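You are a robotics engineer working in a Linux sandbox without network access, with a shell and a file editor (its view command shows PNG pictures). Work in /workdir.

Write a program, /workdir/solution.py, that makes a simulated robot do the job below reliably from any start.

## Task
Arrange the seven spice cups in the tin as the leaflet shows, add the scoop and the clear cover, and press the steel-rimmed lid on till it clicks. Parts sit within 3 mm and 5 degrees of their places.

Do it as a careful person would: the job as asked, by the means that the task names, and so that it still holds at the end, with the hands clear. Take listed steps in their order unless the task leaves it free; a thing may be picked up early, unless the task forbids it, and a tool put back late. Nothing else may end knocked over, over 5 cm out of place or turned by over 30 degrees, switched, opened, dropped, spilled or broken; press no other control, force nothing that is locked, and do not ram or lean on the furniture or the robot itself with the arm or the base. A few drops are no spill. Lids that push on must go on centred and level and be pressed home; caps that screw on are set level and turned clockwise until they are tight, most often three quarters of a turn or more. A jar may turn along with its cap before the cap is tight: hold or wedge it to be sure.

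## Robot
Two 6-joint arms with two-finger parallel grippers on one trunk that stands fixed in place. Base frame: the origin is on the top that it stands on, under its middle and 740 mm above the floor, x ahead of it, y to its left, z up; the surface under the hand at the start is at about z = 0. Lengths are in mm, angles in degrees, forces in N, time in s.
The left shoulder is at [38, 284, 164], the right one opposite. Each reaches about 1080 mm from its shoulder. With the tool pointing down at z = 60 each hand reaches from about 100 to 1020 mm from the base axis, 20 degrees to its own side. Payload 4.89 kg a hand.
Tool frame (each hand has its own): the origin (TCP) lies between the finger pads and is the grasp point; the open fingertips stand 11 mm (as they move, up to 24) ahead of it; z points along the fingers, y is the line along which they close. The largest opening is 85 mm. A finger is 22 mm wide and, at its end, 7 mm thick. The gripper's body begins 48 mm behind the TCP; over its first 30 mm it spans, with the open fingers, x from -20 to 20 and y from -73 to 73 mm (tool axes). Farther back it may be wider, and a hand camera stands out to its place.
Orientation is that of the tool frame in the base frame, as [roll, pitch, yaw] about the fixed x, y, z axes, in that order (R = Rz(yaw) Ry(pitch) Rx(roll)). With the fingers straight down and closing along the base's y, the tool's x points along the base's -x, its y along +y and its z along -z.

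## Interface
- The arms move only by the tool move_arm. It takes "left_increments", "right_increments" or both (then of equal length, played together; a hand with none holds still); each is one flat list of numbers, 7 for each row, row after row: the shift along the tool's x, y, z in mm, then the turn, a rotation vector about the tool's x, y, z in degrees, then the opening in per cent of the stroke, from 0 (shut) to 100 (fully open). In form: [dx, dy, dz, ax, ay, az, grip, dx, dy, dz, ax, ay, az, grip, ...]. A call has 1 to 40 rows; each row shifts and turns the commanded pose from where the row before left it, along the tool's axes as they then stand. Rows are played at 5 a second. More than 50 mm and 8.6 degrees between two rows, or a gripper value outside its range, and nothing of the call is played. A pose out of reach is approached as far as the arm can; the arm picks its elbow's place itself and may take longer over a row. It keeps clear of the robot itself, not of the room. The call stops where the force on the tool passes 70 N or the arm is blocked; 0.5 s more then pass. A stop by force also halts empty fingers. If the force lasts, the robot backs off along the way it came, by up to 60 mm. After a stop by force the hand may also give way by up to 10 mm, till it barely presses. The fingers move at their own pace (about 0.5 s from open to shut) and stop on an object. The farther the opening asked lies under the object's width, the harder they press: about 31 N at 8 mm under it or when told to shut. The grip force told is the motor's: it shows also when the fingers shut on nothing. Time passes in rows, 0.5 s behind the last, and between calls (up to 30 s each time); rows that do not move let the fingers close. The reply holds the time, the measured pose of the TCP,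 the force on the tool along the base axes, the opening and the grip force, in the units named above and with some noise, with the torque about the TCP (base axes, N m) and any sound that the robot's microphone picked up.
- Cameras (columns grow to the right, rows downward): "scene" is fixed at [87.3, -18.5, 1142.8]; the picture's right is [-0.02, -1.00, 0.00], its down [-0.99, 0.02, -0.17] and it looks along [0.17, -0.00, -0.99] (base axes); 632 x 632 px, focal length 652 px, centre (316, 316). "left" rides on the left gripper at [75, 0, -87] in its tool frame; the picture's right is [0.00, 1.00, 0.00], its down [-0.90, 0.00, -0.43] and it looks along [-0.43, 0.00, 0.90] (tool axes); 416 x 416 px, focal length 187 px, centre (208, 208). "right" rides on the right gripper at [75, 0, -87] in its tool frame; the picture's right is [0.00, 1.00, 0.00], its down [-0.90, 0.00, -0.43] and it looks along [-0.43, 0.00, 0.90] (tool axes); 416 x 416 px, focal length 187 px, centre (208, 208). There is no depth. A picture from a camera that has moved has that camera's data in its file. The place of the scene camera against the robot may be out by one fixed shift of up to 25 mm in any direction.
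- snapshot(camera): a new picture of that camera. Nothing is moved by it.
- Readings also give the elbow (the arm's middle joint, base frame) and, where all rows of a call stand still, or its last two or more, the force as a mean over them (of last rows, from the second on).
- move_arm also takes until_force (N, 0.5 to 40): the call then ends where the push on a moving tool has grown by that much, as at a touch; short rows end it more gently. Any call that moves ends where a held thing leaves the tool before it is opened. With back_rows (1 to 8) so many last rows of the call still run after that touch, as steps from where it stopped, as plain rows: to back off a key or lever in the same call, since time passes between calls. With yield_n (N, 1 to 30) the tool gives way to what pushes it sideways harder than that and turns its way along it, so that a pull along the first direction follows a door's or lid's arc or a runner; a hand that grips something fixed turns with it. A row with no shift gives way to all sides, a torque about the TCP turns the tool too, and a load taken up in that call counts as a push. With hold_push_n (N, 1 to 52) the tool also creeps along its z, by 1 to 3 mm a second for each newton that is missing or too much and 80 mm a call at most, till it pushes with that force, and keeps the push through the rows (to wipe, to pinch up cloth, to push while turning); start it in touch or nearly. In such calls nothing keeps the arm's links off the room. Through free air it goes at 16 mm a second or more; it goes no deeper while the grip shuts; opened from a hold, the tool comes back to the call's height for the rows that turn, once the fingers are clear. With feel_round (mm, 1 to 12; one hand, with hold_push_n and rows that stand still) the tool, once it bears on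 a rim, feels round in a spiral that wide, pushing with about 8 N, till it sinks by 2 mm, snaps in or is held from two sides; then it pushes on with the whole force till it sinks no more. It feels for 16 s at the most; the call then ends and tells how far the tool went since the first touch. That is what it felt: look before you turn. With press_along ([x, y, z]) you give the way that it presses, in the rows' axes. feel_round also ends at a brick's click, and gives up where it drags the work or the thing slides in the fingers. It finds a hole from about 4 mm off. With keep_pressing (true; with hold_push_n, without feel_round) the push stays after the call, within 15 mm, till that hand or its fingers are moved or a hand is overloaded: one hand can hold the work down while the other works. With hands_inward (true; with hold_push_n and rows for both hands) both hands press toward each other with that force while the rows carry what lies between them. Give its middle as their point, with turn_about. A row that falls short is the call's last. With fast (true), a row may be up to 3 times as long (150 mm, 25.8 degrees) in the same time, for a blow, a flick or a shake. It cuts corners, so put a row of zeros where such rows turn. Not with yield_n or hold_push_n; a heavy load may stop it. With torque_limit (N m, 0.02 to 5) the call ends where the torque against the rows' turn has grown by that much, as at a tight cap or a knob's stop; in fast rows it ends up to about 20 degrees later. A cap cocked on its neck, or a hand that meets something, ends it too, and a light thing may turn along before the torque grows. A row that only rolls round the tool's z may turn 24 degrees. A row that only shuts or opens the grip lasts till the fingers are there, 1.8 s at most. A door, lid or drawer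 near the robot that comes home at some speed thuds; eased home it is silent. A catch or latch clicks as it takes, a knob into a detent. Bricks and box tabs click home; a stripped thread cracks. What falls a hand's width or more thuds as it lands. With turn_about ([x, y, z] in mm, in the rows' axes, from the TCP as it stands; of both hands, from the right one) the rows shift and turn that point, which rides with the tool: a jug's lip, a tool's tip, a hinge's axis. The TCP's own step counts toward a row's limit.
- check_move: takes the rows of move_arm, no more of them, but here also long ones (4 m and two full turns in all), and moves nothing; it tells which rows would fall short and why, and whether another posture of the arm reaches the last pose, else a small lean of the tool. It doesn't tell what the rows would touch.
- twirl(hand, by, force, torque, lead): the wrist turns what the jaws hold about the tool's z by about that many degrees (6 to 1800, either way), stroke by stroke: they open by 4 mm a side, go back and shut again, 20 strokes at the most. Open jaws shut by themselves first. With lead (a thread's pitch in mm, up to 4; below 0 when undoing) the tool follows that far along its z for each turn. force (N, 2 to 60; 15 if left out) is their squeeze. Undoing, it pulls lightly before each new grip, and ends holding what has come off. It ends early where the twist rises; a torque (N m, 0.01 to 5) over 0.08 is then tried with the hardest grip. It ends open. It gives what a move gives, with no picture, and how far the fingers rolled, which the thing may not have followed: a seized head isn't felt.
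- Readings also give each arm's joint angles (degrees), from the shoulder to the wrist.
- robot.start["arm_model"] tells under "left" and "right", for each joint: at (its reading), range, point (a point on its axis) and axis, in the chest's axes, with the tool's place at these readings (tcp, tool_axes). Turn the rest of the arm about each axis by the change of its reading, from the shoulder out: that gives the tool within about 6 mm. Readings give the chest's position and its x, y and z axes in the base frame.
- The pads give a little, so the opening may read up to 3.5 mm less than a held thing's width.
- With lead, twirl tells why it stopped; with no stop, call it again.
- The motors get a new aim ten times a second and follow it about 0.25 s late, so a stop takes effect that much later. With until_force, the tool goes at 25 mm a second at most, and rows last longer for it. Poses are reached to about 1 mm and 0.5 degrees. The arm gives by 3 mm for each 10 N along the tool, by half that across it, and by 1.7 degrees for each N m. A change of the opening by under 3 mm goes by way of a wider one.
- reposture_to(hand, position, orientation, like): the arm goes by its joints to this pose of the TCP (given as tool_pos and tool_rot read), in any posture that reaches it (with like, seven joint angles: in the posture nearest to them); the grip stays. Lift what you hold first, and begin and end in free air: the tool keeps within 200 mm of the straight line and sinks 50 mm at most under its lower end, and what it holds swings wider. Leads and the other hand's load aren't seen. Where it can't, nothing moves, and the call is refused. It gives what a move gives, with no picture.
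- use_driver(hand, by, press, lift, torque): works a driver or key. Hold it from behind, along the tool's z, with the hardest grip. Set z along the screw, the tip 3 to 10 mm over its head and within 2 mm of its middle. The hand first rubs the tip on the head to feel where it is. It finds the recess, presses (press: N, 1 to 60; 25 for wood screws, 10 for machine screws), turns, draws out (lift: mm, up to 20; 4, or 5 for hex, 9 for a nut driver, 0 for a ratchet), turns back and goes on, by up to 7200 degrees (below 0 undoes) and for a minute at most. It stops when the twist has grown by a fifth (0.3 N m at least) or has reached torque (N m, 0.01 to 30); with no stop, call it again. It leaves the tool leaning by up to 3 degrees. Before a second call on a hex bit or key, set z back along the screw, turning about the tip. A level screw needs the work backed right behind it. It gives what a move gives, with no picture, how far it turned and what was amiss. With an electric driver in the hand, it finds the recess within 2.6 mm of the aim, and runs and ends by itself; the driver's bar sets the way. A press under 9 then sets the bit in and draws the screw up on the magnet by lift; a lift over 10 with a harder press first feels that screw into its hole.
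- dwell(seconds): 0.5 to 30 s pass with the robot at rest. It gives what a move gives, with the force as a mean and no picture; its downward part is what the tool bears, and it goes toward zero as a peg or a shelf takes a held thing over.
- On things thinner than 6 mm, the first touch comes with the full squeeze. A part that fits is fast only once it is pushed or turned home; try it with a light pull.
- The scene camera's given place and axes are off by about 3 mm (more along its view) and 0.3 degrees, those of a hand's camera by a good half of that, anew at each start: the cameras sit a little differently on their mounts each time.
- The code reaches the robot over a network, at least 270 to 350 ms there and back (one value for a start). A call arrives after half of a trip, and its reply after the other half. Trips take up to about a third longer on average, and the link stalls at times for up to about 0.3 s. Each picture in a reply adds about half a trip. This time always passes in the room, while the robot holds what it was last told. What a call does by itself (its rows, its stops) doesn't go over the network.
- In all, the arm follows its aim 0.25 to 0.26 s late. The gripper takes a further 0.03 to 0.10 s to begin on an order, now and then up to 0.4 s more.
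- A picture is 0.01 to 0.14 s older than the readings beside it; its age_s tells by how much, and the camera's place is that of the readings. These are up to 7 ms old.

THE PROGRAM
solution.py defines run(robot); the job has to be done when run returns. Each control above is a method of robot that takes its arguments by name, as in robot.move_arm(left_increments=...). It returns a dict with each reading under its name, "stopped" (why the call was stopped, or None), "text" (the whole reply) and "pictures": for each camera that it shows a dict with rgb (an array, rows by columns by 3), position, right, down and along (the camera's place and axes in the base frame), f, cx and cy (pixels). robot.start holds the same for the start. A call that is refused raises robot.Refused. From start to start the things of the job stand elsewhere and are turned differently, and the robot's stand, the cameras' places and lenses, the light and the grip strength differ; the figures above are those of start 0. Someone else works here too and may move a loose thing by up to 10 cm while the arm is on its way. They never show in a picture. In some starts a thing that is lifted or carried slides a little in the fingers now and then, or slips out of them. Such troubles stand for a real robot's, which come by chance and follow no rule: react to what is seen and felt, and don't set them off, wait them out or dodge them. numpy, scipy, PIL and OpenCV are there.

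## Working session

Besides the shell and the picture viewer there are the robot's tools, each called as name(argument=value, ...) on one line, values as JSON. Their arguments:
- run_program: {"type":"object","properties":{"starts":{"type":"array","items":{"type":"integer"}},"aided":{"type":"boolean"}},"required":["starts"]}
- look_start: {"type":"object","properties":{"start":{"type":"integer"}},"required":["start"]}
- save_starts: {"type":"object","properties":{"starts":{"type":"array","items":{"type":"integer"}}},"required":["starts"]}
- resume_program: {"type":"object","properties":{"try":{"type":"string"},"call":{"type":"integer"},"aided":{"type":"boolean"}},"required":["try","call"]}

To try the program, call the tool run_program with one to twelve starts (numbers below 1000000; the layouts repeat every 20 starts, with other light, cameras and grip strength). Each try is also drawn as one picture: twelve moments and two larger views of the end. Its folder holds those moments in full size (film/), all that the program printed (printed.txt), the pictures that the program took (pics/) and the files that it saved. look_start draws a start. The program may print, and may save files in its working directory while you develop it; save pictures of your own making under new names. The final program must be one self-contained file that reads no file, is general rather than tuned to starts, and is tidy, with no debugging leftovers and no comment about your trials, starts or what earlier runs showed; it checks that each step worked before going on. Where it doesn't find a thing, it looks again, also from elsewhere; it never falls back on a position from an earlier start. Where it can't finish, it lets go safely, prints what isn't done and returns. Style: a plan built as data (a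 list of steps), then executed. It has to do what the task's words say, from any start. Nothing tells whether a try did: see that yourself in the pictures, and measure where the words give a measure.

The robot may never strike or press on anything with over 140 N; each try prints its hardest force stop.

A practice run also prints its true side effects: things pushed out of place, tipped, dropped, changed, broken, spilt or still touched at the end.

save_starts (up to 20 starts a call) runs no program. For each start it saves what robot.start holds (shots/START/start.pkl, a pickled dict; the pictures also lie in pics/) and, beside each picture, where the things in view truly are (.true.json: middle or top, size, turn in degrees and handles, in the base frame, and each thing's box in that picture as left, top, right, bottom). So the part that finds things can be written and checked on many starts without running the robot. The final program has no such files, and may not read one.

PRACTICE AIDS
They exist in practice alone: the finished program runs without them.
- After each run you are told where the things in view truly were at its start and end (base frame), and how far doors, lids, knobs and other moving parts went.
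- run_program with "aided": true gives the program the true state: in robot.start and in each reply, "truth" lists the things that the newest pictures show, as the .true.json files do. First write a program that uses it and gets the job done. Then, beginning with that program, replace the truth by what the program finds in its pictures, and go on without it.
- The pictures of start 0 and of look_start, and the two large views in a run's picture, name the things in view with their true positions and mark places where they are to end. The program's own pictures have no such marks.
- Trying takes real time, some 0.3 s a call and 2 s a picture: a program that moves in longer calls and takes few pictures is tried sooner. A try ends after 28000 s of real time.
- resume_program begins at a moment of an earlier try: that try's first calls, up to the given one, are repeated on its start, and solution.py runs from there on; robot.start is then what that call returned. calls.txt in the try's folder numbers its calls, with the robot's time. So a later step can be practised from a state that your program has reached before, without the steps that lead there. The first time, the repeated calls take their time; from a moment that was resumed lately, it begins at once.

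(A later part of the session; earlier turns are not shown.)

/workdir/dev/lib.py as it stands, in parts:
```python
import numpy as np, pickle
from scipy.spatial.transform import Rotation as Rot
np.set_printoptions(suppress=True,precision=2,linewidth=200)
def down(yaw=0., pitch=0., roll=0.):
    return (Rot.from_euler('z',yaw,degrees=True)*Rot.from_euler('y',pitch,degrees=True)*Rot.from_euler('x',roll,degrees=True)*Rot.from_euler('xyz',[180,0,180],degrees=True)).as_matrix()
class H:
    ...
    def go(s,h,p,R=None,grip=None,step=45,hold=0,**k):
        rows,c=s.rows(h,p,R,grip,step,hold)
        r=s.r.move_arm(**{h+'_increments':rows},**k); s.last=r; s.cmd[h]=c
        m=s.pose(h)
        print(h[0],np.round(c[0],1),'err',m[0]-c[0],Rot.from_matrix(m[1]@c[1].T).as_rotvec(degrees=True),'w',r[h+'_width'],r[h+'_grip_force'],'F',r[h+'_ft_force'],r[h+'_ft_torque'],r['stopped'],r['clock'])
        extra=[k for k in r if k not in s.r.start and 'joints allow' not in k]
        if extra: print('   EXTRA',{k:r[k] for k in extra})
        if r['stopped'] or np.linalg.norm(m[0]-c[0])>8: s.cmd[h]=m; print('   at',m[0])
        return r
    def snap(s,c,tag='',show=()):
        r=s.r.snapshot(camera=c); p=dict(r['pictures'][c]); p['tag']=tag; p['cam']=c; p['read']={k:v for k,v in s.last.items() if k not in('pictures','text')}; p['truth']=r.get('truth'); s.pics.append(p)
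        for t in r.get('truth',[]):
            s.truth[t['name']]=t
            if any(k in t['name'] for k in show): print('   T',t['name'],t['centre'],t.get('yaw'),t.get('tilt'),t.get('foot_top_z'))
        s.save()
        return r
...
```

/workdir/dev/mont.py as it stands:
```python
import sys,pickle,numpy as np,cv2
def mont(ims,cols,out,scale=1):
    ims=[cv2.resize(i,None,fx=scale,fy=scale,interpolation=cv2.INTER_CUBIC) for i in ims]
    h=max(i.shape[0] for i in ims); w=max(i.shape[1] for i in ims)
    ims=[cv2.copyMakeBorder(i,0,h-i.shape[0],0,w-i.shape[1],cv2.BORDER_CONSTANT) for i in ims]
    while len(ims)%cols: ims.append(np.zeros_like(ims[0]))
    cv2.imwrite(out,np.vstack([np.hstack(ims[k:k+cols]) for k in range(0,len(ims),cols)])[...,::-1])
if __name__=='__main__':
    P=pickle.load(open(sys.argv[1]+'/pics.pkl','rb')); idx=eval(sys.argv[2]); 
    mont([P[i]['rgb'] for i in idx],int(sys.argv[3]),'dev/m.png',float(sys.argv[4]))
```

```bash
cd /workdir; cat $(ls -d runs/*/ | tail -1)printed.txt
```

```text
l [400. 450. 330.] err [ 0.  -0.7  0. ] [-0.3 -0.1 -0. ] w 85.4 0.1 F [0.0, 0.1, -0.4] [0.01, -0.02, 0.01] None 1.9
r [400. -60. 300.] err [ 1.7 -2.1 -0.6] [-0.2 -0.1 -0. ] w 85.1 0.1 F [-0.8, -0.7, 0.1] [0.03, 0.05, -0.01] None 4.0
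r [400. -60. 300.] err [ 1.9 -1.9 -0.7] [0. 0. 0.] w 85.1 0.1 F [0.1, 0.2, 0.6] [-0.01, 0.01, -0.01] None 5.1
   EXTRA {'left_mean force': [0.04, 0.12, 0.24], 'right_mean force': [0.02, 0.0, 0.09]}
r [400. -60. 300.] err [ 1.9 -1.9 -0.7] [0. 0. 0.] w 85.1 0.1 F [0.1, -0.3, 0.2] [0.01, 0.01, 0.03] None 6.1
   EXTRA {'left_mean force': [-0.27, 0.02, -0.06], 'right_mean force': [0.05, -0.13, -0.3]}
r [400. -60. 300.] err [ 1.9 -1.9 -0.7] [0. 0. 0.] w 85.1 0.1 F [0.0, -0.5, 0.2] [0.02, 0.02, -0.01] None 7.2
   EXTRA {'left_mean force': [0.14, 0.2, -0.12], 'right_mean force': [-0.03, 0.15, -0.17]}
r [400. -60. 300.] err [ 1.9 -1.9 -0.7] [0. 0. 0.] w 85.1 0.0 F [0.4, -0.4, -0.8] [0.01, 0.01, 0.0] None 9.0
   EXTRA {'left_mean force': [0.13, 0.16, 0.14], 'right_mean force': [-0.32, -0.01, 0.05]}
r [400. -60. 300.] err [ 1.9 -1.9 -0.7] [0. 0. 0.] w 85.1 0.2 F [-0.7, 0.6, -0.2] [-0.01, 0.0, -0.03] None 10.8
   EXTRA {'left_mean force': [0.0, 0.08, 0.09], 'right_mean force': [0.04, -0.11, 0.23]}
r [400. -60. 300.] err [ 1.9 -1.9 -0.7] [0. 0. 0.] w 85.1 0.0 F [0.3, -0.2, 0.1] [0.0, -0.02, -0.01] None 12.7
   EXTRA {'left_mean force': [0.06, 0.11, 0.13], 'right_mean force': [0.13, 0.18, 0.17]}
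r [400.3 -60.  300. ] err [ 1.7 -0.9 -0.7] [0. 0. 0.] w 85.1 0.0 F [0.2, 0.1, 0.4] [0.05, -0.01, 0.05] None 13.7
r [400.6 -60.  300. ] err [ 1.2 -0.8  0.2] [0. 0. 0.] w 85.1 0.1 F [-0.7, -0.3, -0.7] [0.01, 0.0, 0.02] None 14.8
r [401.6 -60.  300. ] err [ 0.2 -0.8  0.1] [0. 0. 0.] w 85.1 0.0 F [0.5, 0.3, -0.6] [0.01, 0.01, -0.02] None 15.8
r [402.6 -60.  300. ] err [ 0.9 -1.2  0.1] [0. 0. 0.] w 85.1 0.0 F [-0.2, -1.0, 0.2] [-0.01, 0.0, -0.01] None 16.9
r [401.6 -60.  300. ] err [ 0.8 -0.7  0.1] [0. 0. 0.] w 85.1 0.0 F [0.6, -0.6, -0.2] [0.01, -0.03, -0.01] None 17.9
r [403.6 -60.  300. ] err [ 0.2 -0.1  0. ] [0. 0. 0.] w 85.1 0.0 F [0.4, 0.0, -0.4] [-0.03, 0.03, -0.01] None 18.9
r [405.6 -60.  300. ] err [ 0.3 -0.3  0. ] [0. 0. 0.] w 85.1 0.1 F [0.3, -0.4, 0.0] [0.0, 0.02, 0.02] None 20.0
r [410.6 -60.  300. ] err [ 0.5 -0.6 -0.7] [0. 0. 0.] w 85.1 0.0 F [0.8, -0.2, 0.8] [-0.01, 0.01, -0.02] None 21.0
r [415.6 -60.  300. ] err [ 0.3 -0.6 -0.2] [-0.   0.1  0. ] w 85.1 0.0 F [-0.8, -0.8, 0.2] [-0.01, 0.02, 0.04] None 22.1
r [425.6 -60.  300. ] err [ 0.  -0.5  0.1] [0. 0. 0.] w 85.1 0.0 F [0.0, 0.1, 0.3] [-0.04, -0.04, 0.01] None 23.1
r [435.6 -60.  300. ] err [ 0.3 -0.5  0. ] [-0.   0.1  0. ] w 85.1 0.1 F [0.4, 0.4, -0.5] [0.0, 0.0, 0.0] None 24.1
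r [405.6 -60.  300. ] err [ 0.2 -0.1 -1.5] [ 0.  -0.1  0. ] w 85.1 0.1 F [-0.6, 0.1, -0.3] [-0.02, -0.02, -0.01] None 25.2
r [405.6 -60.  298. ] err [ 0.4  0.2 -0.9] [0. 0. 0.] w 85.1 0.1 F [0.0, -0.2, -0.2] [0.0, -0.04, -0.03] None 26.3
r [405.6 -60.  296. ] err [ 0.5  0.1 -1. ] [0. 0. 0.] w 85.1 0.1 F [-0.1, -0.5, -0.3] [-0.04, 0.01, 0.0] None 27.3
r [405.6 -60.  286. ] err [ 0.   0.2 -0.1] [0. 0. 0.] w 85.1 0.1 F [0.2, -0.1, 0.6] [0.03, 0.04, -0.02] None 29.0
r [405.6 -60.  276. ] err [ 0.2  0.4 -0.3] [0. 0. 0.] w 85.1 0.1 F [-0.2, 0.5, -0.3] [-0.02, -0.01, -0.01] None 30.6
r [405.6 -60.  246. ] err [-0.6 -0.2  0. ] [0. 0. 0.] w 85.1 0.1 F [-0.7, -0.4, 0.7] [0.01, 0.02, 0.01] None 33.5
r [ 560. -122.  250.] err [-0.2 -1.2  0.1] [0.18 0.2  0.18] w 85.1 0.0 F [0.4, -0.3, 0.4] [0.0, 0.02, 0.0] None 35.1
r [ 600. -122.  235.] err [-0.3 -0.9 -1.1] [ 0.09 -0.1   0.14] w 85.1 0.0 F [0.3, 0.1, 0.4] [0.0, 0.02, 0.03] None 37.8
r [560. -20. 250.] err [-0.5 -0.8 -3.4] [-0.09 -0.1  -0.04] w 85.1 0.1 F [-0.9, 0.7, -0.1] [-0.01, 0.0, 0.0] None 39.7
r [598. -20. 235.] err [ 0.  -1.5 -1.6] [ 0.09 -0.1   0.14] w 85.1 0.1 F [0.5, -0.1, 0.5] [0.01, 0.02, 0.01] None 42.4
r [335. -88. 200.] err [-0.1  1.  -0.5] [ 0.3 -0.2  0.2] w 85.1 0.1 F [-0.9, 0.4, -0.3] [0.04, 0.0, -0.02] None 45.1
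r [335. -88. 130.] err [-0.6  0.4 -1.1] [0.2 0.1 0.2] w 85.1 0.1 F [0.1, 0.1, 0.2] [-0.01, -0.02, 0.02] None 46.4
r [335. -88. 130.] err [-0.6 -0.4 -0.1] [ 0.   0.2 -0.1] w 85.1 0.2 F [-0.8, -0.2, 0.2] [-0.01, 0.03, 0.01] None 50.1
r [335. -88. 130.] err [ 0.3 -0.3  0.4] [-0.21  0.24  0.  ] w 85.1 0.0 F [-1.5, 0.3, 0.6] [0.02, -0.01, -0.01] None 53.0
r [335. -88. 130.] err [-1.1 -0.1  0. ] [ 0.09 -0.05 -0.1 ] w 85.1 0.0 F [0.9, -0.7, 0.1] [-0.03, 0.03, 0.02] None 56.8
r [335. -88. 130.] err [ 0.  -0.2 -0.7] [ 0.09  0.05 -0.1 ] w 85.1 0.2 F [-0.2, -0.2, 0.6] [0.0, 0.03, 0.0] None 61.2
r [335. -88. 130.] err [ 0.1 -0.3 -0.3] [ 0.14  0.04 -0.2 ] w 85.1 0.1 F [-0.6, 0.0, -0.4] [-0.01, -0.01, 0.01] None 64.2
r [335. -88. 130.] err [-0.7 -0.2 -1. ] [ 0.1  0.1 -0. ] w 0.2 22.5 F [-0.1, 0.4, -0.7] [-0.01, 0.03, 0.02] None 68.5
r [335. -88.  45.] err [-0.2 -0.8  1. ] [ 0.   0.2 -0.2] w 0.2 21.8 F [-0.8, 0.5, -0.2] [0.0, 0.03, 0.01] None 69.8
r [335. -88.  10.] err [-0.2  0.  17.7] [ 0.1  0.1 -0.2] w 0.2 22.0 F [-0.9, 0.4, 0.2] [0.0, 0.0, -0.02] stopped in row 10 (right hand): the force on the tool changed by as much as was asked; the commanded pose now lies on the row's line, as far along as the tool got 73.2
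   EXTRA {'stopped in row 10 (right hand)': "the force on the tool changed by as much as was asked; the commanded pose now lies on the row's line, as far along as the tool got"}
   at [334.8 -88.   27.7]
r [335. -88. 150.] err [-2.6 -1.4  2.1] [ 0.1 -0.2  0. ] w 0.2 22.5 F [-0.6, 0.6, 0.3] [0.01, -0.01, 0.0] None 74.7
r [343. 169. 150.] err [-0.8  1.8 -1.3] [-0.2  0.   0. ] w 0.2 22.4 F [0.4, -0.4, -1.0] [0.0, 0.03, 0.01] None 76.8
r [343. 169.  80.] err [ 0.5 -0.3 -1. ] [0. 0. 0.] w 0.2 21.7 F [0.5, -0.5, 0.5] [0.02, 0.02, 0.0] None 78.1
r [343. 169.  40.] err [-1.1 -0.1 11.8] [0. 0. 0.] w 0.2 21.7 F [0.2, -0.9, 1.9] [0.0, -0.03, 0.05] stopped in row 16 (right hand): the force on the tool changed by as much as was asked; the commanded pose now lies on the row's line, as far along as the tool got 82.6
   EXTRA {'stopped in row 16 (right hand)': "the force on the tool changed by as much as was asked; the commanded pose now lies on the row's line, as far along as the tool got"}
   at [341.9 168.9  51.8]
   T fennel cup [343.0, 169.0, 25.0] 38.0 0 [4.0, 46.0]
r [343. 169. 120.] err [ 1.  -0.4  0.8] [ 0.1 -0.1 -0. ] w 0.2 23.0 F [-0.1, -0.4, 0.5] [0.01, -0.02, 0.03] None 84.4
r [200. 230. 120.] err [ 59.5 -27.   -0.1] [ -0.    -0.32 -37.5 ] w 85.0 0.0 F [-0.5, 0.8, 0.0] [0.01, 0.02, 0.02] stopped in row 9 (left hand): the arm was blocked (arm near the other arm); the commanded pose is now the measured one 86.9
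   EXTRA {'right hand out of reach, approached as far as the arm can': 'row 9 (row 9: the arm would meet the other arm; short by 5.0 mm and 3.0 degrees)', 'stops so far': 1, 'stopped in row 9 (left hand)': 'the arm was blocked (arm near the other arm); the commanded pose is now the measured one'}
   at [259.5 203.  119.9]
r [168. 290. 100.] err [ 86.8 -82.1  19.1] [ 0.  -0.  -0.1] w 85.0 0.0 F [-0.4, 0.7, -0.2] [0.01, 0.01, -0.01] None 87.9
   EXTRA {'right hand out of reach, approached as far as the arm can': 'row 1 (row 1: the arm would meet the other arm; short by 38.0 mm and 0.0 degrees)', 'stops so far': 1}
   at [254.8 207.9 119.1]
r [168. 290.  40.] err [ 86.9 -82.1  79.1] [0. 0. 0.] w 85.0 0.2 F [0.1, 0.3, 0.3] [-0.05, -0.02, 0.0] None 89.5
   EXTRA {'right hand out of reach, approached as far as the arm can': 'row 1 (row 1: the arm would meet the other arm; short by 35.0 mm and 0.0 degrees)', 'stops so far': 1}
   at [254.9 207.9 119.1]
r [168. 290.  40.] err [ 86.9 -82.1  79.1] [-0.19 -0.26 35.4 ] w 85.0 0.0 F [-0.2, 0.2, -0.2] [-0.02, -0.02, -0.02] None 91.1
   EXTRA {'right hand out of reach, approached as far as the arm can': 'row 1 (row 1: the arm would meet the other arm; short by 29.0 mm and 7.0 degrees)', 'stops so far': 1}
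   at [254.9 207.9 119.1]
```

```bash
cd /workdir; cat > dev/leaf2.py <<'E'
import pickle,sys,numpy as np,cv2
sys.path.insert(0,'/workdir/dev')
from mont import mont
def proj(p,P):
    d=P-p['position']; z=d@p['along']; return np.stack([p['cx']+p['f']*(d@p['right'])/z,p['cy']+p['f']*(d@p['down'])/z],-1)
P=pickle.load(open('/workdir/runs/004_start0/pics.pkl','rb'))
a=np.radians(-89); c=np.array([635,33,133.]); ex=np.array([np.cos(a),np.sin(a),0]); ey=np.array([-np.sin(a),np.cos(a),0])
ims=[]
for p,(u0,u1) in ((P[0],(95,215)),(P[1],(-8,112))):
    u,v=np.meshgrid(np.linspace(u0,u1,900),np.linspace(.85,.46,900))
    W=c+u[...,None]*ex+((v-.5)*155-15)[...,None]*ey+((v-.5)*265)[...,None]*np.array([0,0,1])
    m=(proj(p,W)-.5).astype(np.float32)
    ims.append(cv2.remap(p['rgb'],m[...,0],m[...,1],cv2.INTER_LANCZOS4))
mont(ims,2,'dev/m.png')
E
python3 dev/leaf2.py
```

```text
(no output)
```

View /workdir/dev/m.png

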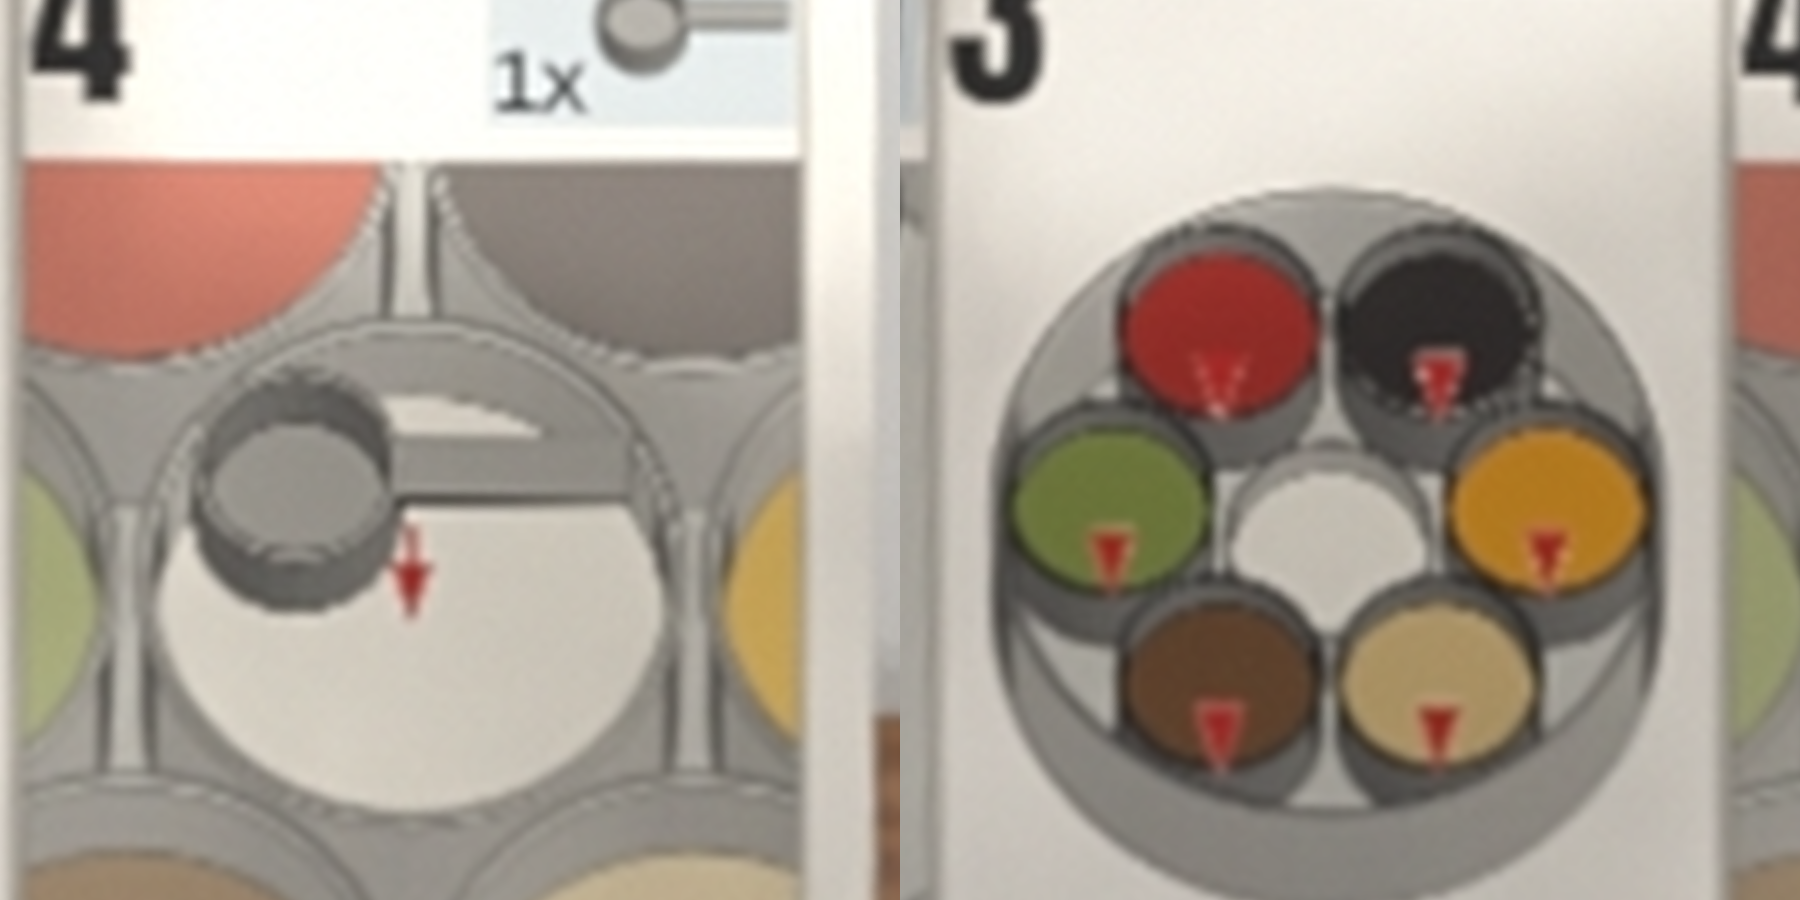

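```bash
cd /workdir; python3 - <<'E'
s=open('dev/lib.py').read()
s=s.replace("import numpy as np, pickle\n","import numpy as np, pickle\n_f=open('log.txt','w')\n_p=print\ndef print(*a): _p(*a,file=_f,flush=True)\n")
s=s.replace("and 'joints allow' not in k]","and 'joints allow' not in k and 'stop' not in k]").replace("r['stopped'],r['clock'])","(r['stopped'] or '')[:75],r['clock'])")
open('dev/lib.py','w').write(s)
E
cat > dev/probe3.py <<'E'
def run(robot):
    h=H(robot)
    h.go('right',[420,-230,200],down(0))
    h.go('right',[400,-60,130],down(-60,-45))
    L='left'
    h.go(L,[343,169,130],down(0),grip=30)
    h.go(L,[343,169,80]); h.go(L,[343,169,56],step=5); h.snap(L,'in')
    for g in (38,42,46,50,55,62):
        h.go(L,None,grip=g,hold=3); 
    h.snap(L,'in',show=['fennel'])
    h.go(L,[343,169,110],step=8,hold=5); h.snap(L,'in',show=['fennel'])
    h.go(L,[343,169,110],down(40),hold=5); h.snap(L,'in',show=['fennel'])
    h.go(L,[300,200,110],down(0),hold=5); h.snap(L,'in',show=['fennel'])
    h.go(L,[343,169,110],down(0),hold=5); h.snap(L,'in',show=['fennel']); h.snap('right','in')
    h.go(L,[343,169,50],until_force=3,step=3); h.snap(L,'in',show=['fennel'])
    h.go(L,None,grip=30,hold=3)
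    h.go(L,[343,169,90],step=8); h.snap(L,'in',show=['fennel'])
    c=np.array(h.truth['fennel cup']['centre'])
    h.go(L,[c[0],c[1]-27,90],grip=20);  h.go(L,[c[0],c[1]-27,57],step=5)
    h.go(L,None,grip=0,hold=3); h.snap(L,'pinch',show=['fennel'])
    h.go(L,[c[0],c[1]-27,110],step=8,hold=5); h.snap(L,'pinch',show=['fennel']); h.snap('right','in')
    h.go(L,[c[0],c[1]-27,50],until_force=3,step=3); h.snap(L,'pinch',show=['fennel'])
    h.go(L,None,grip=12,hold=3)
    h.go(L,[c[0],c[1]-27,130],step=8);h.snap(L,'pinch',show=['fennel'])
    h.go(L,[380,100,130],down(-90),grip=5); h.snap('right','side')
    h.go(L,None,grip=45,hold=3); h.snap('right','side')
E
cat dev/lib.py dev/probe3.py > solution.py
```

```text
(no output)
```

run_program(starts=[0], aided=true)

```text
start 0: the program ran to its end; ended at 49 s after 43 calls; force stops 0; side effects: none; picture: runs/005_start0/film.png
truly, at the start (base frame, mm): round spice tin middle [335.0, -88.0, 36.0], turned -3.0 degrees; salt cup middle [449.0, 76.0, 25.0], turned 90.0 degrees; turmeric cup middle [153.0, 104.0, 21.0], turned 135.0 degrees; mustard seed cup middle [449.0, 254.0, 25.0], turned 90.0 degrees; chilli cup middle [271.0, 76.0, 25.0], turned 90.0 degrees; fennel cup middle [343.0, 169.0, 25.0], turned 38.0 degrees; cumin cup middle [449.0, 165.0, 25.0], turned 90.0 degrees; sesame cup middle [360.0, 254.0, 25.0], turned 90.0 degrees; spice scoop middle [168.0, 290.0, 8.0], turned -73.0 degrees; clear inner cover middle [289.0, -355.0, 15.0], turned 87.0 degrees; steel-rimmed lid middle [497.0, -367.0, 23.0], turned 87.0 degrees; spice tin leaflet middle [635.0, 33.0, 133.0], turned -89.0 degrees; square blue tray middle [360.0, 165.0, 7.0], turned -90.0 degrees; long maroon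 tray middle [397.0, -361.0, 7.0], turned -93.0 degrees; yellow dishcloth middle [490.0, 456.0, 18.0]
truly, at the end (base frame, mm): round spice tin middle [335.0, -88.0, 36.0], turned -3.0 degrees; salt cup middle [449.0, 76.0, 25.0], turned 90.0 degrees; turmeric cup middle [153.0, 104.0, 21.0], turned 135.0 degrees; mustard seed cup middle [449.0, 254.0, 25.0], turned 90.0 degrees; chilli cup middle [271.0, 76.0, 25.0], turned 90.0 degrees; fennel cup middle [343.0, 169.0, 25.0], turned 38.0 degrees; cumin cup middle [449.0, 165.0, 25.0], turned 90.0 degrees; sesame cup middle [360.0, 254.0, 25.0], turned 90.0 degrees; spice scoop middle [168.0, 290.0, 8.0], turned -73.0 degrees; clear inner cover middle [289.0, -355.0, 15.0], turned 87.0 degrees; steel-rimmed lid middle [497.0, -367.0, 23.0], turned 87.0 degrees; square blue tray middle [360.0, 165.0, 7.0], turned -90.0 degrees; spice tin leaflet middle [635.0, 33.0, 133.0], turned -89.0 degrees; red checked cloth middle [302.0, 470.0, 24.0]; long maroon tray middle [397.0, -361.0, 7.0], turned -93.0 degrees; yellow dishcloth middle [490.0, 456.0, 18.0]
```

```bash
cd /workdir; R=$(ls -d runs/*/ | tail -1); sed "s/'right_mean force.*//" $R/log.txt; python3 dev/mont.py $R "[1,2,4,6,10,11,14,15]" 4 1.1
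```

```text
r [ 420. -230.  200.] err [ 1.6 -1.2  0.2] [ 0.  -0.1  0. ] w 85.1 0.1 F [-0.2, 0.0, 0.6] [0.02, -0.05, -0.03]  1.7
r [400. -60. 130.] err [-0.1  1.   0. ] [-0.17 -0.1  -0.1 ] w 85.1 0.1 F [0.4, 0.2, 0.4] [0.01, -0.01, -0.02]  4.6
l [343. 169. 130.] err [7.  3.1 7.5] [ 0.   0.1 -0. ] w 25.6 0.0 F [-0.2, 0.2, 0.9] [-0.02, 0.0, 0.01]  6.8
   EXTRA {'left hand out of reach, approached as far as the arm can': 'row 7 (row 7: the arm would meet the other arm; short by 10.0 mm and 0.0 degrees)'}
   at [350.  172.1 137.5]
l [343. 169.  80.] err [ 7.   3.  57.4] [-0.   0.1  0. ] w 25.6 0.1 F [-0.8, 0.4, -0.7] [0.0, -0.01, -0.01]  7.9
   EXTRA {'left hand out of reach, approached as far as the arm can': 'row 1 (row 1: the arm would meet the other arm; short by 30.0 mm and 0.0 degrees)'}
   at [350.  172.  137.4]
l [343. 169.  56.] err [ 6.9  3.1 80.4] [0. 0. 0.] w 25.6 0.2 F [-0.3, -0.1, 0.4] [0.02, -0.01, 0.02]  8.9
   EXTRA {'left hand out of reach, approached as far as the arm can': 'row 1 (row 1: the arm would meet the other arm; short by 3.0 mm and 0.0 degrees)'}
   at [349.9 172.1 136.4]
l [349.9 172.1 136.4] err [0.  0.  0.1] [0. 0. 0.] w 32.5 0.0 F [0.0, 0.6, -0.2] [-0.05, 0.0, 0.01]  11.3
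   EXTRA {'left_mean force': [0.09, -0.11, -0.2], 
l [349.9 172.1 136.4] err [0.  0.  0.1] [0. 0. 0.] w 35.6 0.1 F [0.8, -0.5, -0.7] [-0.02, 0.04, -0.01]  12.9
   EXTRA {'left_mean force': [0.18, -0.07, 0.04], 
l [349.9 172.1 136.4] err [0.  0.  0.1] [0. 0. 0.] w 39.5 0.0 F [0.7, 0.3, -0.2] [0.03, 0.0, -0.02]  14.6
   EXTRA {'left_mean force': [0.04, 0.14, 0.19], 
l [349.9 172.1 136.4] err [0.  0.  0.1] [0. 0. 0.] w 42.3 0.1 F [0.2, 0.1, 0.4] [-0.01, -0.03, 0.01]  16.2
   EXTRA {'left_mean force': [0.33, -0.09, 0.36], 
l [349.9 172.1 136.4] err [0. 0. 0.] [0. 0. 0.] w 46.2 0.1 F [-0.1, 0.6, -0.8] [0.02, -0.01, 0.02]  18.1
   EXTRA {'left_mean force': [0.04, 0.19, 0.1], 
l [349.9 172.1 136.4] err [0. 0. 0.] [0. 0. 0.] w 52.3 0.0 F [-0.2, -0.7, 0.1] [-0.01, -0.04, 0.01]  19.7
   EXTRA {'left_mean force': [0.28, -0.36, -0.11], 
   T fennel cup [343.0, 169.0, 25.0] 38.0 0 [4.0, 46.0]
l [343. 169. 110.] err [ 6.9  3.1 26.4] [0. 0. 0.] w 52.3 0.1 F [0.1, 0.1, 1.2] [0.02, 0.0, 0.02]  21.2
   EXTRA {'left hand out of reach, approached as far as the arm can': 'row 1 (row 1: the arm would meet the other arm; short by 6.0 mm and 0.0 degrees)'}
   at [349.9 172.1 136.4]
   T fennel cup [343.0, 169.0, 25.0] 38.0 0 [4.0, 46.0]
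l [343. 169. 110.] err [ 6.9  3.1 26.4] [ -0.07   0.19 -40.  ] w 52.3 0.2 F [-0.1, 0.0, 0.2] [-0.01, -0.01, 0.0]  22.8
   EXTRA {'left hand out of reach, approached as far as the arm can': 'row 1 (row 1: the arm would meet the other arm; short by 4.0 mm and 7.0 degrees)'}
   at [349.9 172.1 136.4]
   T fennel cup [343.0, 169.0, 25.0] 38.0 0 [4.0, 46.0]
l [300. 200. 110.] err [ 49.9 -27.9  26.4] [-0.   0.2  0. ] w 52.3 0.1 F [-0.6, 0.6, -0.1] [0.0, 0.0, -0.01]  24.3
   EXTRA {'left hand out of reach, approached as far as the arm can': 'row 1 (row 1: the arm would meet the other arm; short by 32.0 mm and 0.0 degrees)'}
   at [349.9 172.1 136.4]
   T fennel cup [343.0, 169.0, 25.0] 38.0 0 [4.0, 46.0]
l [343. 169. 110.] err [ 6.9  3.1 26.4] [-0.   0.2  0. ] w 52.3 0.0 F [-0.5, 0.5, -0.3] [0.01, -0.02, 0.0]  25.9
   EXTRA {'left hand out of reach, approached as far as the arm can': 'row 1 (row 1: the arm would meet the other arm; short by 27.0 mm and 0.0 degrees)'}
   at [349.9 172.1 136.4]
   T fennel cup [343.0, 169.0, 25.0] 38.0 0 [4.0, 46.0]
l [343. 169.  50.] err [ 6.9  3.1 86.4] [0. 0. 0.] w 52.3 0.1 F [0.5, -1.0, 0.4] [0.03, -0.01, 0.03]  27.9
   EXTRA {'left hand out of reach, approached as far as the arm can': 'row 1 (row 1: the arm would meet the other arm; short by 3.0 mm and 0.0 degrees)'}
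   at [349.9 172.1 136.4]
   T fennel cup [343.0, 169.0, 25.0] 38.0 0 [4.0, 46.0]
l [349.9 172.1 136.4] err [0. 0. 0.] [0. 0. 0.] w 25.0 0.1 F [0.7, 0.3, -0.1] [-0.05, -0.01, 0.0]  30.3
   EXTRA {'left_mean force': [-0.07, 0.11, 0.12], 
l [343. 169.  90.] err [ 6.9  3.1 46.4] [0. 0. 0.] w 25.0 0.0 F [0.2, 0.4, 0.4] [0.0, 0.01, -0.01]  31.3
   EXTRA {'left hand out of reach, approached as far as the arm can': 'row 1 (row 1: the arm would meet the other arm; short by 7.0 mm and 0.0 degrees)'}
   at [349.9 172.1 136.4]
   T fennel cup [343.0, 169.0, 25.0] 38.0 0 [4.0, 46.0]
l [343. 142.  90.] err [ 6.8 30.1 46.4] [0. 0. 0.] w 17.7 0.1 F [0.2, -0.2, 0.0] [-0.01, 0.04, 0.0]  33.4
   EXTRA {'left hand out of reach, approached as far as the arm can': 'row 1 (row 1: the arm would meet the other arm; short by 27.0 mm and 0.0 degrees)'}
   at [349.8 172.1 136.4]
l [343. 142.  57.] err [ 6.9 30.1 79.4] [0. 0. 0.] w 17.7 0.0 F [0.4, -0.5, 0.0] [0.0, 0.0, -0.03]  34.4
   EXTRA {'left hand out of reach, approached as far as the arm can': 'row 1 (row 1: the arm would meet the other arm; short by 5.0 mm and 0.0 degrees)'}
   at [349.9 172.1 136.4]
l [349.9 172.1 136.4] err [-0.1  0.  -0.1] [0. 0. 0.] w 0.0 21.9 F [0.2, -0.8, -0.1] [0.0, -0.01, -0.02]  36.3
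   EXTRA {'left_mean force': [0.24, -0.02, -0.1], 
   T fennel cup [343.0, 169.0, 25.0] 38.0 0 [4.0, 46.0]
l [343. 142. 110.] err [ 6.9 30.1 26.3] [0. 0. 0.] w 0.0 21.9 F [0.1, -0.5, -0.1] [0.02, 0.0, -0.01]  37.8
   EXTRA {'left hand out of reach, approached as far as the arm can': 'row 1 (row 1: the arm would meet the other arm; short by 7.0 mm and 0.0 degrees)'}
   at [349.9 172.1 136.3]
   T fennel cup [343.0, 169.0, 25.0] 38.0 0 [4.0, 46.0]
l [343. 142.  50.] err [ 6.9 30.1 86.3] [0. 0. 0.] w 0.0 22.5 F [0.6, -0.2, -0.1] [0.01, 0.01, 0.0]  40.5
   EXTRA {'left hand out of reach, approached as far as the arm can': 'row 4 (row 4: the arm would meet the other arm; short by 3.0 mm and 0.0 degrees)'}
   at [349.9 172.1 136.3]
   T fennel cup [343.0, 169.0, 25.0] 38.0 0 [4.0, 46.0]
l [349.9 172.1 136.3] err [-0.1  0.   0. ] [0. 0. 0.] w 10.1 0.1 F [0.3, 0.1, -0.5] [-0.04, 0.02, 0.02]  42.8
   EXTRA {'left_mean force': [-0.09, -0.05, 0.07], 
l [343. 142. 130.] err [ 6.8 30.1  6.3] [0. 0. 0.] w 10.1 0.2 F [0.8, 0.3, -0.4] [0.0, -0.05, 0.01]  43.9
   EXTRA {'left hand out of reach, approached as far as the arm can': 'row 1 (row 1: the arm would meet the other arm; short by 8.0 mm and 0.0 degrees)'}
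   at [349.8 172.1 136.3]
   T fennel cup [343.0, 169.0, 25.0] 38.0 0 [4.0, 46.0]
l [380. 100. 130.] err [-30.2  72.1   6.2] [ 0.16  0.16 90.  ] w 4.0 0.0 F [-0.3, -0.5, -0.2] [-0.01, 0.02, 0.0]  45.5
   EXTRA {'left hand out of reach, approached as far as the arm can': 'row 1 (row 1: the arm would meet the other arm; short by 7.0 mm and 8.0 degrees)'}
   at [349.8 172.1 136.2]
l [349.8 172.1 136.2] err [0. 0. 0.] [0. 0. 0.] w 38.1 0.0 F [-0.5, -0.1, 0.5] [0.01, 0.02, 0.01]  48.0
   EXTRA {'left_mean force': [-0.16, -0.1, 0.18], 
```

View /workdir/dev/m.png

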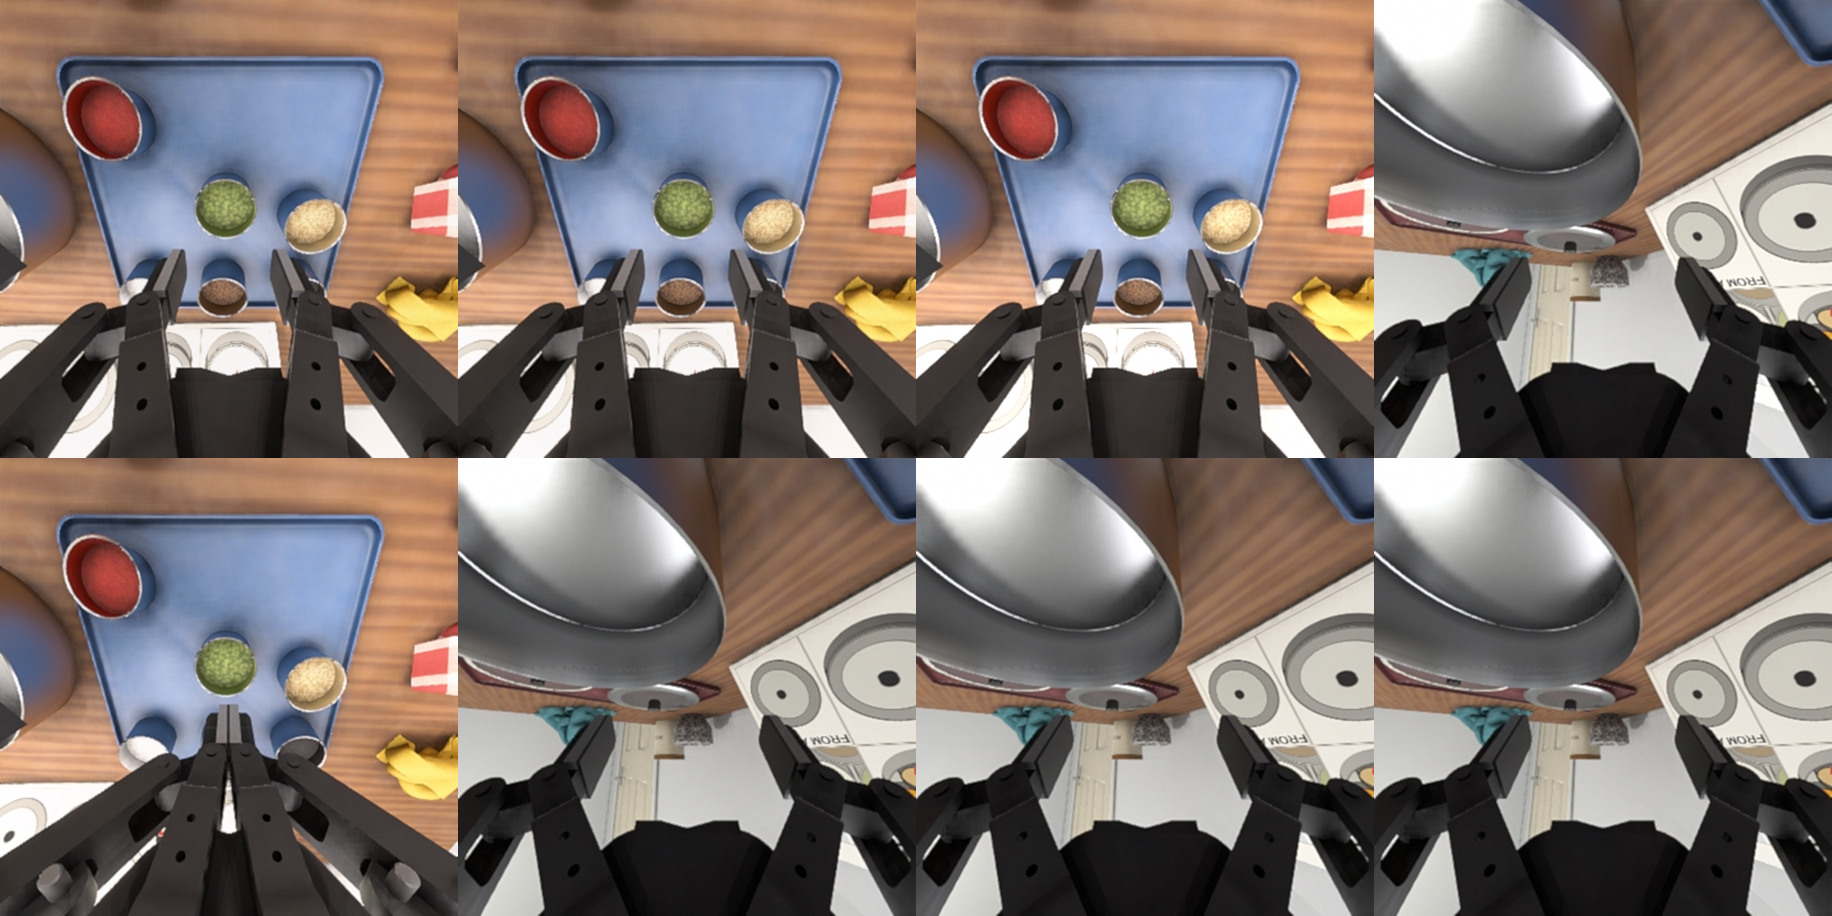

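```bash
cd /workdir; sed -i "s/h.go('right',\[400,-60,130\],down(-60,-45))/h.go('right',[370,-40,120],down(70,-40))/" dev/probe3.py; sed -i "s/if extra: print('   EXTRA',{k:r\[k\] for k in extra})/if extra: print('   X',[r[k] for k in extra if 'mean' not in k or k.startswith(h)])/" dev/lib.py; sed -i "s/h.go(L,\[380,100,130\],down(-90),grip=5)/h.go(L,[400,130,110],down(-90),grip=5)/" dev/probe3.py; cat dev/lib.py dev/probe3.py > solution.py
```

```text
(no output)
```

run_program(starts=[0], aided=true)

```text
start 0: the program ran to its end; ended at 77 s after 43 calls; force stops 0; side effects: none; picture: runs/006_start0/film.png
truly, at the start (base frame, mm): round spice tin middle [335.0, -88.0, 36.0], turned -3.0 degrees; salt cup middle [449.0, 76.0, 25.0], turned 90.0 degrees; turmeric cup middle [153.0, 104.0, 21.0], turned 135.0 degrees; mustard seed cup middle [449.0, 254.0, 25.0], turned 90.0 degrees; chilli cup middle [271.0, 76.0, 25.0], turned 90.0 degrees; fennel cup middle [343.0, 169.0, 25.0], turned 38.0 degrees; cumin cup middle [449.0, 165.0, 25.0], turned 90.0 degrees; sesame cup middle [360.0, 254.0, 25.0], turned 90.0 degrees; spice scoop middle [168.0, 290.0, 8.0], turned -73.0 degrees; clear inner cover middle [289.0, -355.0, 15.0], turned 87.0 degrees; steel-rimmed lid middle [497.0, -367.0, 23.0], turned 87.0 degrees; spice tin leaflet middle [635.0, 33.0, 133.0], turned -89.0 degrees; square blue tray middle [360.0, 165.0, 7.0], turned -90.0 degrees; long maroon tray middle [397.0, -361.0, 7.0], turned -93.0 degrees; yellow dishcloth middle [490.0, 456.0, 18.0]
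truly, at the end (base frame, mm): round spice tin middle [335.0, -88.0, 36.0], turned -3.0 degrees; salt cup middle [449.0, 76.0, 25.0], turned 90.0 degrees; turmeric cup middle [153.0, 104.0, 21.0], turned 135.0 degrees; mustard seed cup middle [449.0, 254.0, 25.0], turned 90.0 degrees; chilli cup middle [271.0, 76.0, 25.0], turned 90.0 degrees; fennel cup middle [343.0, 168.0, 25.0], turned 43.0 degrees; cumin cup middle [449.0, 165.0, 25.0], turned 90.0 degrees; sesame cup middle [360.0, 254.0, 25.0], turned 90.0 degrees; spice scoop middle [168.0, 290.0, 8.0], turned -73.0 degrees; clear inner cover middle [289.0, -355.0, 15.0], turned 87.0 degrees; steel-rimmed lid middle [497.0, -367.0, 23.0], turned 87.0 degrees; square blue tray middle [360.0, 165.0, 7.0], turned -90.0 degrees; spice tin leaflet middle [635.0, 33.0, 133.0], turned -89.0 degrees; long maroon tray middle [397.0, -361.0, 7.0], turned -93.0 degrees; yellow dishcloth middle [490.0, 456.0, 18.0]; red checked cloth middle [302.0, 470.0, 24.0]
```

```bash
cd /workdir; R=$(ls -d runs/*/ | tail -1); cat $R/log.txt; python3 dev/mont.py $R "[1,2,4,6,10,11,14,15]" 4 1.1
```

```text
r [ 420. -230.  200.] err [ 1.5 -1.3  0.9] [ 0.  -0.1  0. ] w 85.1 0.1 F [-0.1, 0.0, 0.6] [0.02, -0.04, -0.03]  1.8
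r [370. -40. 120.] err [-1.1  1.   0.3] [-0.08 -0.22  0.11] w 85.1 0.1 F [-0.1, -0.4, -0.4] [-0.02, -0.05, -0.01]  4.7
l [343. 169. 130.] err [-0.2  1.7 -0.6] [0.1 0.1 0.1] w 25.7 0.0 F [-0.7, 0.0, 0.3] [-0.01, 0.0, 0.03]  6.9
l [343. 169.  80.] err [0.  0.2 0. ] [0.  0.2 0. ] w 25.7 0.0 F [0.5, -1.0, 0.3] [0.0, -0.02, 0.01]  8.1
l [343. 169.  56.] err [ 0.6 -0.3  3.3] [-0.1 -0.1 -0. ] w 24.7 0.0 F [-0.7, 0.6, 8.3] [0.02, -0.03, -0.03]  9.9
l [343. 169.  56.] err [ 0.7 -0.3  3.7] [-0.1 -0.1 -0. ] w 33.0 0.1 F [0.3, -0.4, 0.5] [-0.01, 0.03, 0.03]  12.7
   X [[-0.2, 0.21, 0.64]]
l [343. 169.  56.] err [ 0.7 -0.3  3.8] [-0.1 -0.1 -0. ] w 36.2 0.1 F [0.5, 0.5, 0.5] [0.01, -0.02, 0.01]  14.8
   X [[-0.05, -0.05, 0.49]]
l [343. 169.  56.] err [ 0.7 -0.4  3.4] [-0.1 -0.1 -0. ] w 39.9 0.2 F [-0.4, -0.4, 1.6] [0.0, 0.02, 0.05]  16.5
   X [[-0.22, 0.22, 0.85]]
l [343. 169.  56.] err [ 0.5 -0.3  3.9] [-0.1 -0.1 -0. ] w 43.6 0.1 F [-0.9, 0.4, 1.7] [0.03, 0.02, 0.02]  18.1
   X [[-0.05, -0.16, 1.48]]
l [343. 169.  56.] err [ 0.6 -0.3  3.5] [-0.1 -0.1 -0. ] w 48.1 0.0 F [0.7, 0.1, 1.8] [-0.05, -0.02, -0.01]  19.8
   X [[-0.28, 0.12, 2.3]]
l [343. 169.  56.] err [ 0.6 -0.3  3.9] [-0.1 -0.1 -0. ] w 54.7 0.0 F [0.0, -0.5, 1.5] [0.0, 0.03, -0.03]  26.3
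   X [[-0.05, 0.14, 1.45]]
   T fennel cup [344.0, 169.0, 25.0] 41.0 0 [4.0, 46.0]
l [343. 169. 110.] err [ 0.6 -0.2  0.6] [-0.1 -0.1 -0. ] w 54.5 0.0 F [-0.6, 0.6, -0.6] [0.03, -0.03, 0.0]  30.0
   X [[-0.03, 0.0, -0.57]]
   T fennel cup [344.0, 169.0, 76.0] 41.0 0 [55.0, 97.0]
l [343. 169. 110.] err [ 0.6 -0.1  0.1] [-0.01 -0.14 -0.2 ] w 54.5 0.1 F [0.3, 0.5, -1.5] [0.03, -0.01, 0.01]  33.6
   X [[0.11, 0.22, -0.6]]
   T fennel cup [343.0, 169.0, 75.0] 81.0 0 [54.0, 96.0]
l [300. 200. 110.] err [ 0.5  0.  -1. ] [-0.1  0.2  0. ] w 54.5 0.0 F [-0.2, 0.2, -0.1] [-0.01, 0.0, -0.01]  37.1
   X [[0.03, 0.08, -0.5]]
   T fennel cup [300.0, 200.0, 74.0] 41.0 0 [53.0, 95.0]
l [343. 169. 110.] err [ 1.  -0.5 -0.5] [ 0.1 -0.1  0. ] w 54.5 0.0 F [-0.8, -0.2, -1.2] [0.02, -0.03, 0.0]  39.9
   X [[0.29, -0.25, -0.32]]
   T fennel cup [344.0, 169.0, 75.0] 41.0 0 [53.0, 96.0]
l [343. 169.  50.] err [ 0.9 -0.3  9.9] [ 0.1 -0.1  0. ] w 55.0 0.0 F [-0.9, -0.7, 0.1] [0.04, -0.05, -0.03] stopped in row 18 (left hand): the force on the tool changed by as much as  45.5
   at [343.9 168.7  59.9]
   T fennel cup [344.0, 169.0, 25.0] 41.0 0 [4.0, 46.0]
l [343.9 168.7  59.9] err [ 0.2 -0.6  3.2] [-0.5 -0.2 -0. ] w 26.3 1.1 F [-0.2, -0.6, 8.1] [-0.18, 0.07, -0.01]  48.2
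   X [[0.06, -0.13, 7.33]]
l [343. 169.  90.] err [-0.9 -0.1  1.1] [-0.  -0.1  0. ] w 26.1 0.0 F [-0.1, 0.1, -0.4] [-0.03, -0.01, -0.03]  49.9
   T fennel cup [344.0, 169.0, 25.0] 41.0 0 [4.0, 46.0]
l [344. 142.  90.] err [-0.6  0.6  1. ] [-0.  -0.1  0. ] w 17.2 0.0 F [1.0, -0.7, -0.7] [0.05, -0.01, 0.01]  51.9
l [344. 142.  57.] err [-0.9  0.7  1.3] [-0.  -0.1  0. ] w 17.2 0.1 F [-0.2, -0.1, -0.2] [-0.01, 0.03, 0.0]  54.2
l [344. 142.  57.] err [-1.   0.7  1.3] [-0.  -0.1  0. ] w 4.7 28.0 F [-0.2, 0.3, -0.3] [-0.02, 0.0, 0.0]  56.0
   X [[-0.13, -0.17, 0.2]]
   T fennel cup [343.0, 169.0, 25.0] 43.0 0 [4.0, 46.0]
l [344. 142. 110.] err [-0.4  0.3  0.5] [-0.  -0.1  0. ] w 4.7 28.1 F [-0.6, 0.2, -0.4] [0.0, -0.02, 0.01]  59.8
   X [[0.03, -0.12, -0.7]]
   T fennel cup [344.0, 168.0, 77.0] 43.0 0 [56.0, 98.0]
l [344. 142.  50.] err [-1.3  0.1  8.3] [-0.  -0.1  0. ] w 4.7 27.9 F [0.2, 0.1, 0.8] [0.0, -0.01, -0.02] stopped in row 19 (left hand): the force on the tool changed by as much as  65.5
   at [342.7 142.1  58.3]
   T fennel cup [343.0, 168.0, 25.0] 43.0 0 [4.0, 46.0]
l [342.7 142.1  58.3] err [0.  0.1 0. ] [0. 0. 0.] w 10.2 0.0 F [-0.5, 0.3, 0.8] [0.01, 0.04, -0.02]  67.9
   X [[0.12, 0.03, 0.12]]
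l [344. 142. 130.] err [0.3 0.5 0.1] [-0.1  0.  -0. ] w 10.2 0.0 F [-0.9, -0.9, -1.3] [-0.02, 0.0, 0.01]  70.6
   T fennel cup [343.0, 168.0, 25.0] 43.0 0 [4.0, 46.0]
l [400. 130. 110.] err [ 0.2  0.3 -1.1] [-0.1  0.1 -0.3] w 4.1 0.0 F [0.1, -0.6, 0.8] [0.01, -0.01, 0.0]  74.4
l [400. 130. 110.] err [ 0.1  0.4 -0.9] [-0.1  0.  -0.1] w 37.9 0.0 F [0.4, 0.3, 0.8] [-0.01, -0.02, 0.0]  76.8
   X [[-0.01, -0.18, 0.24]]
```

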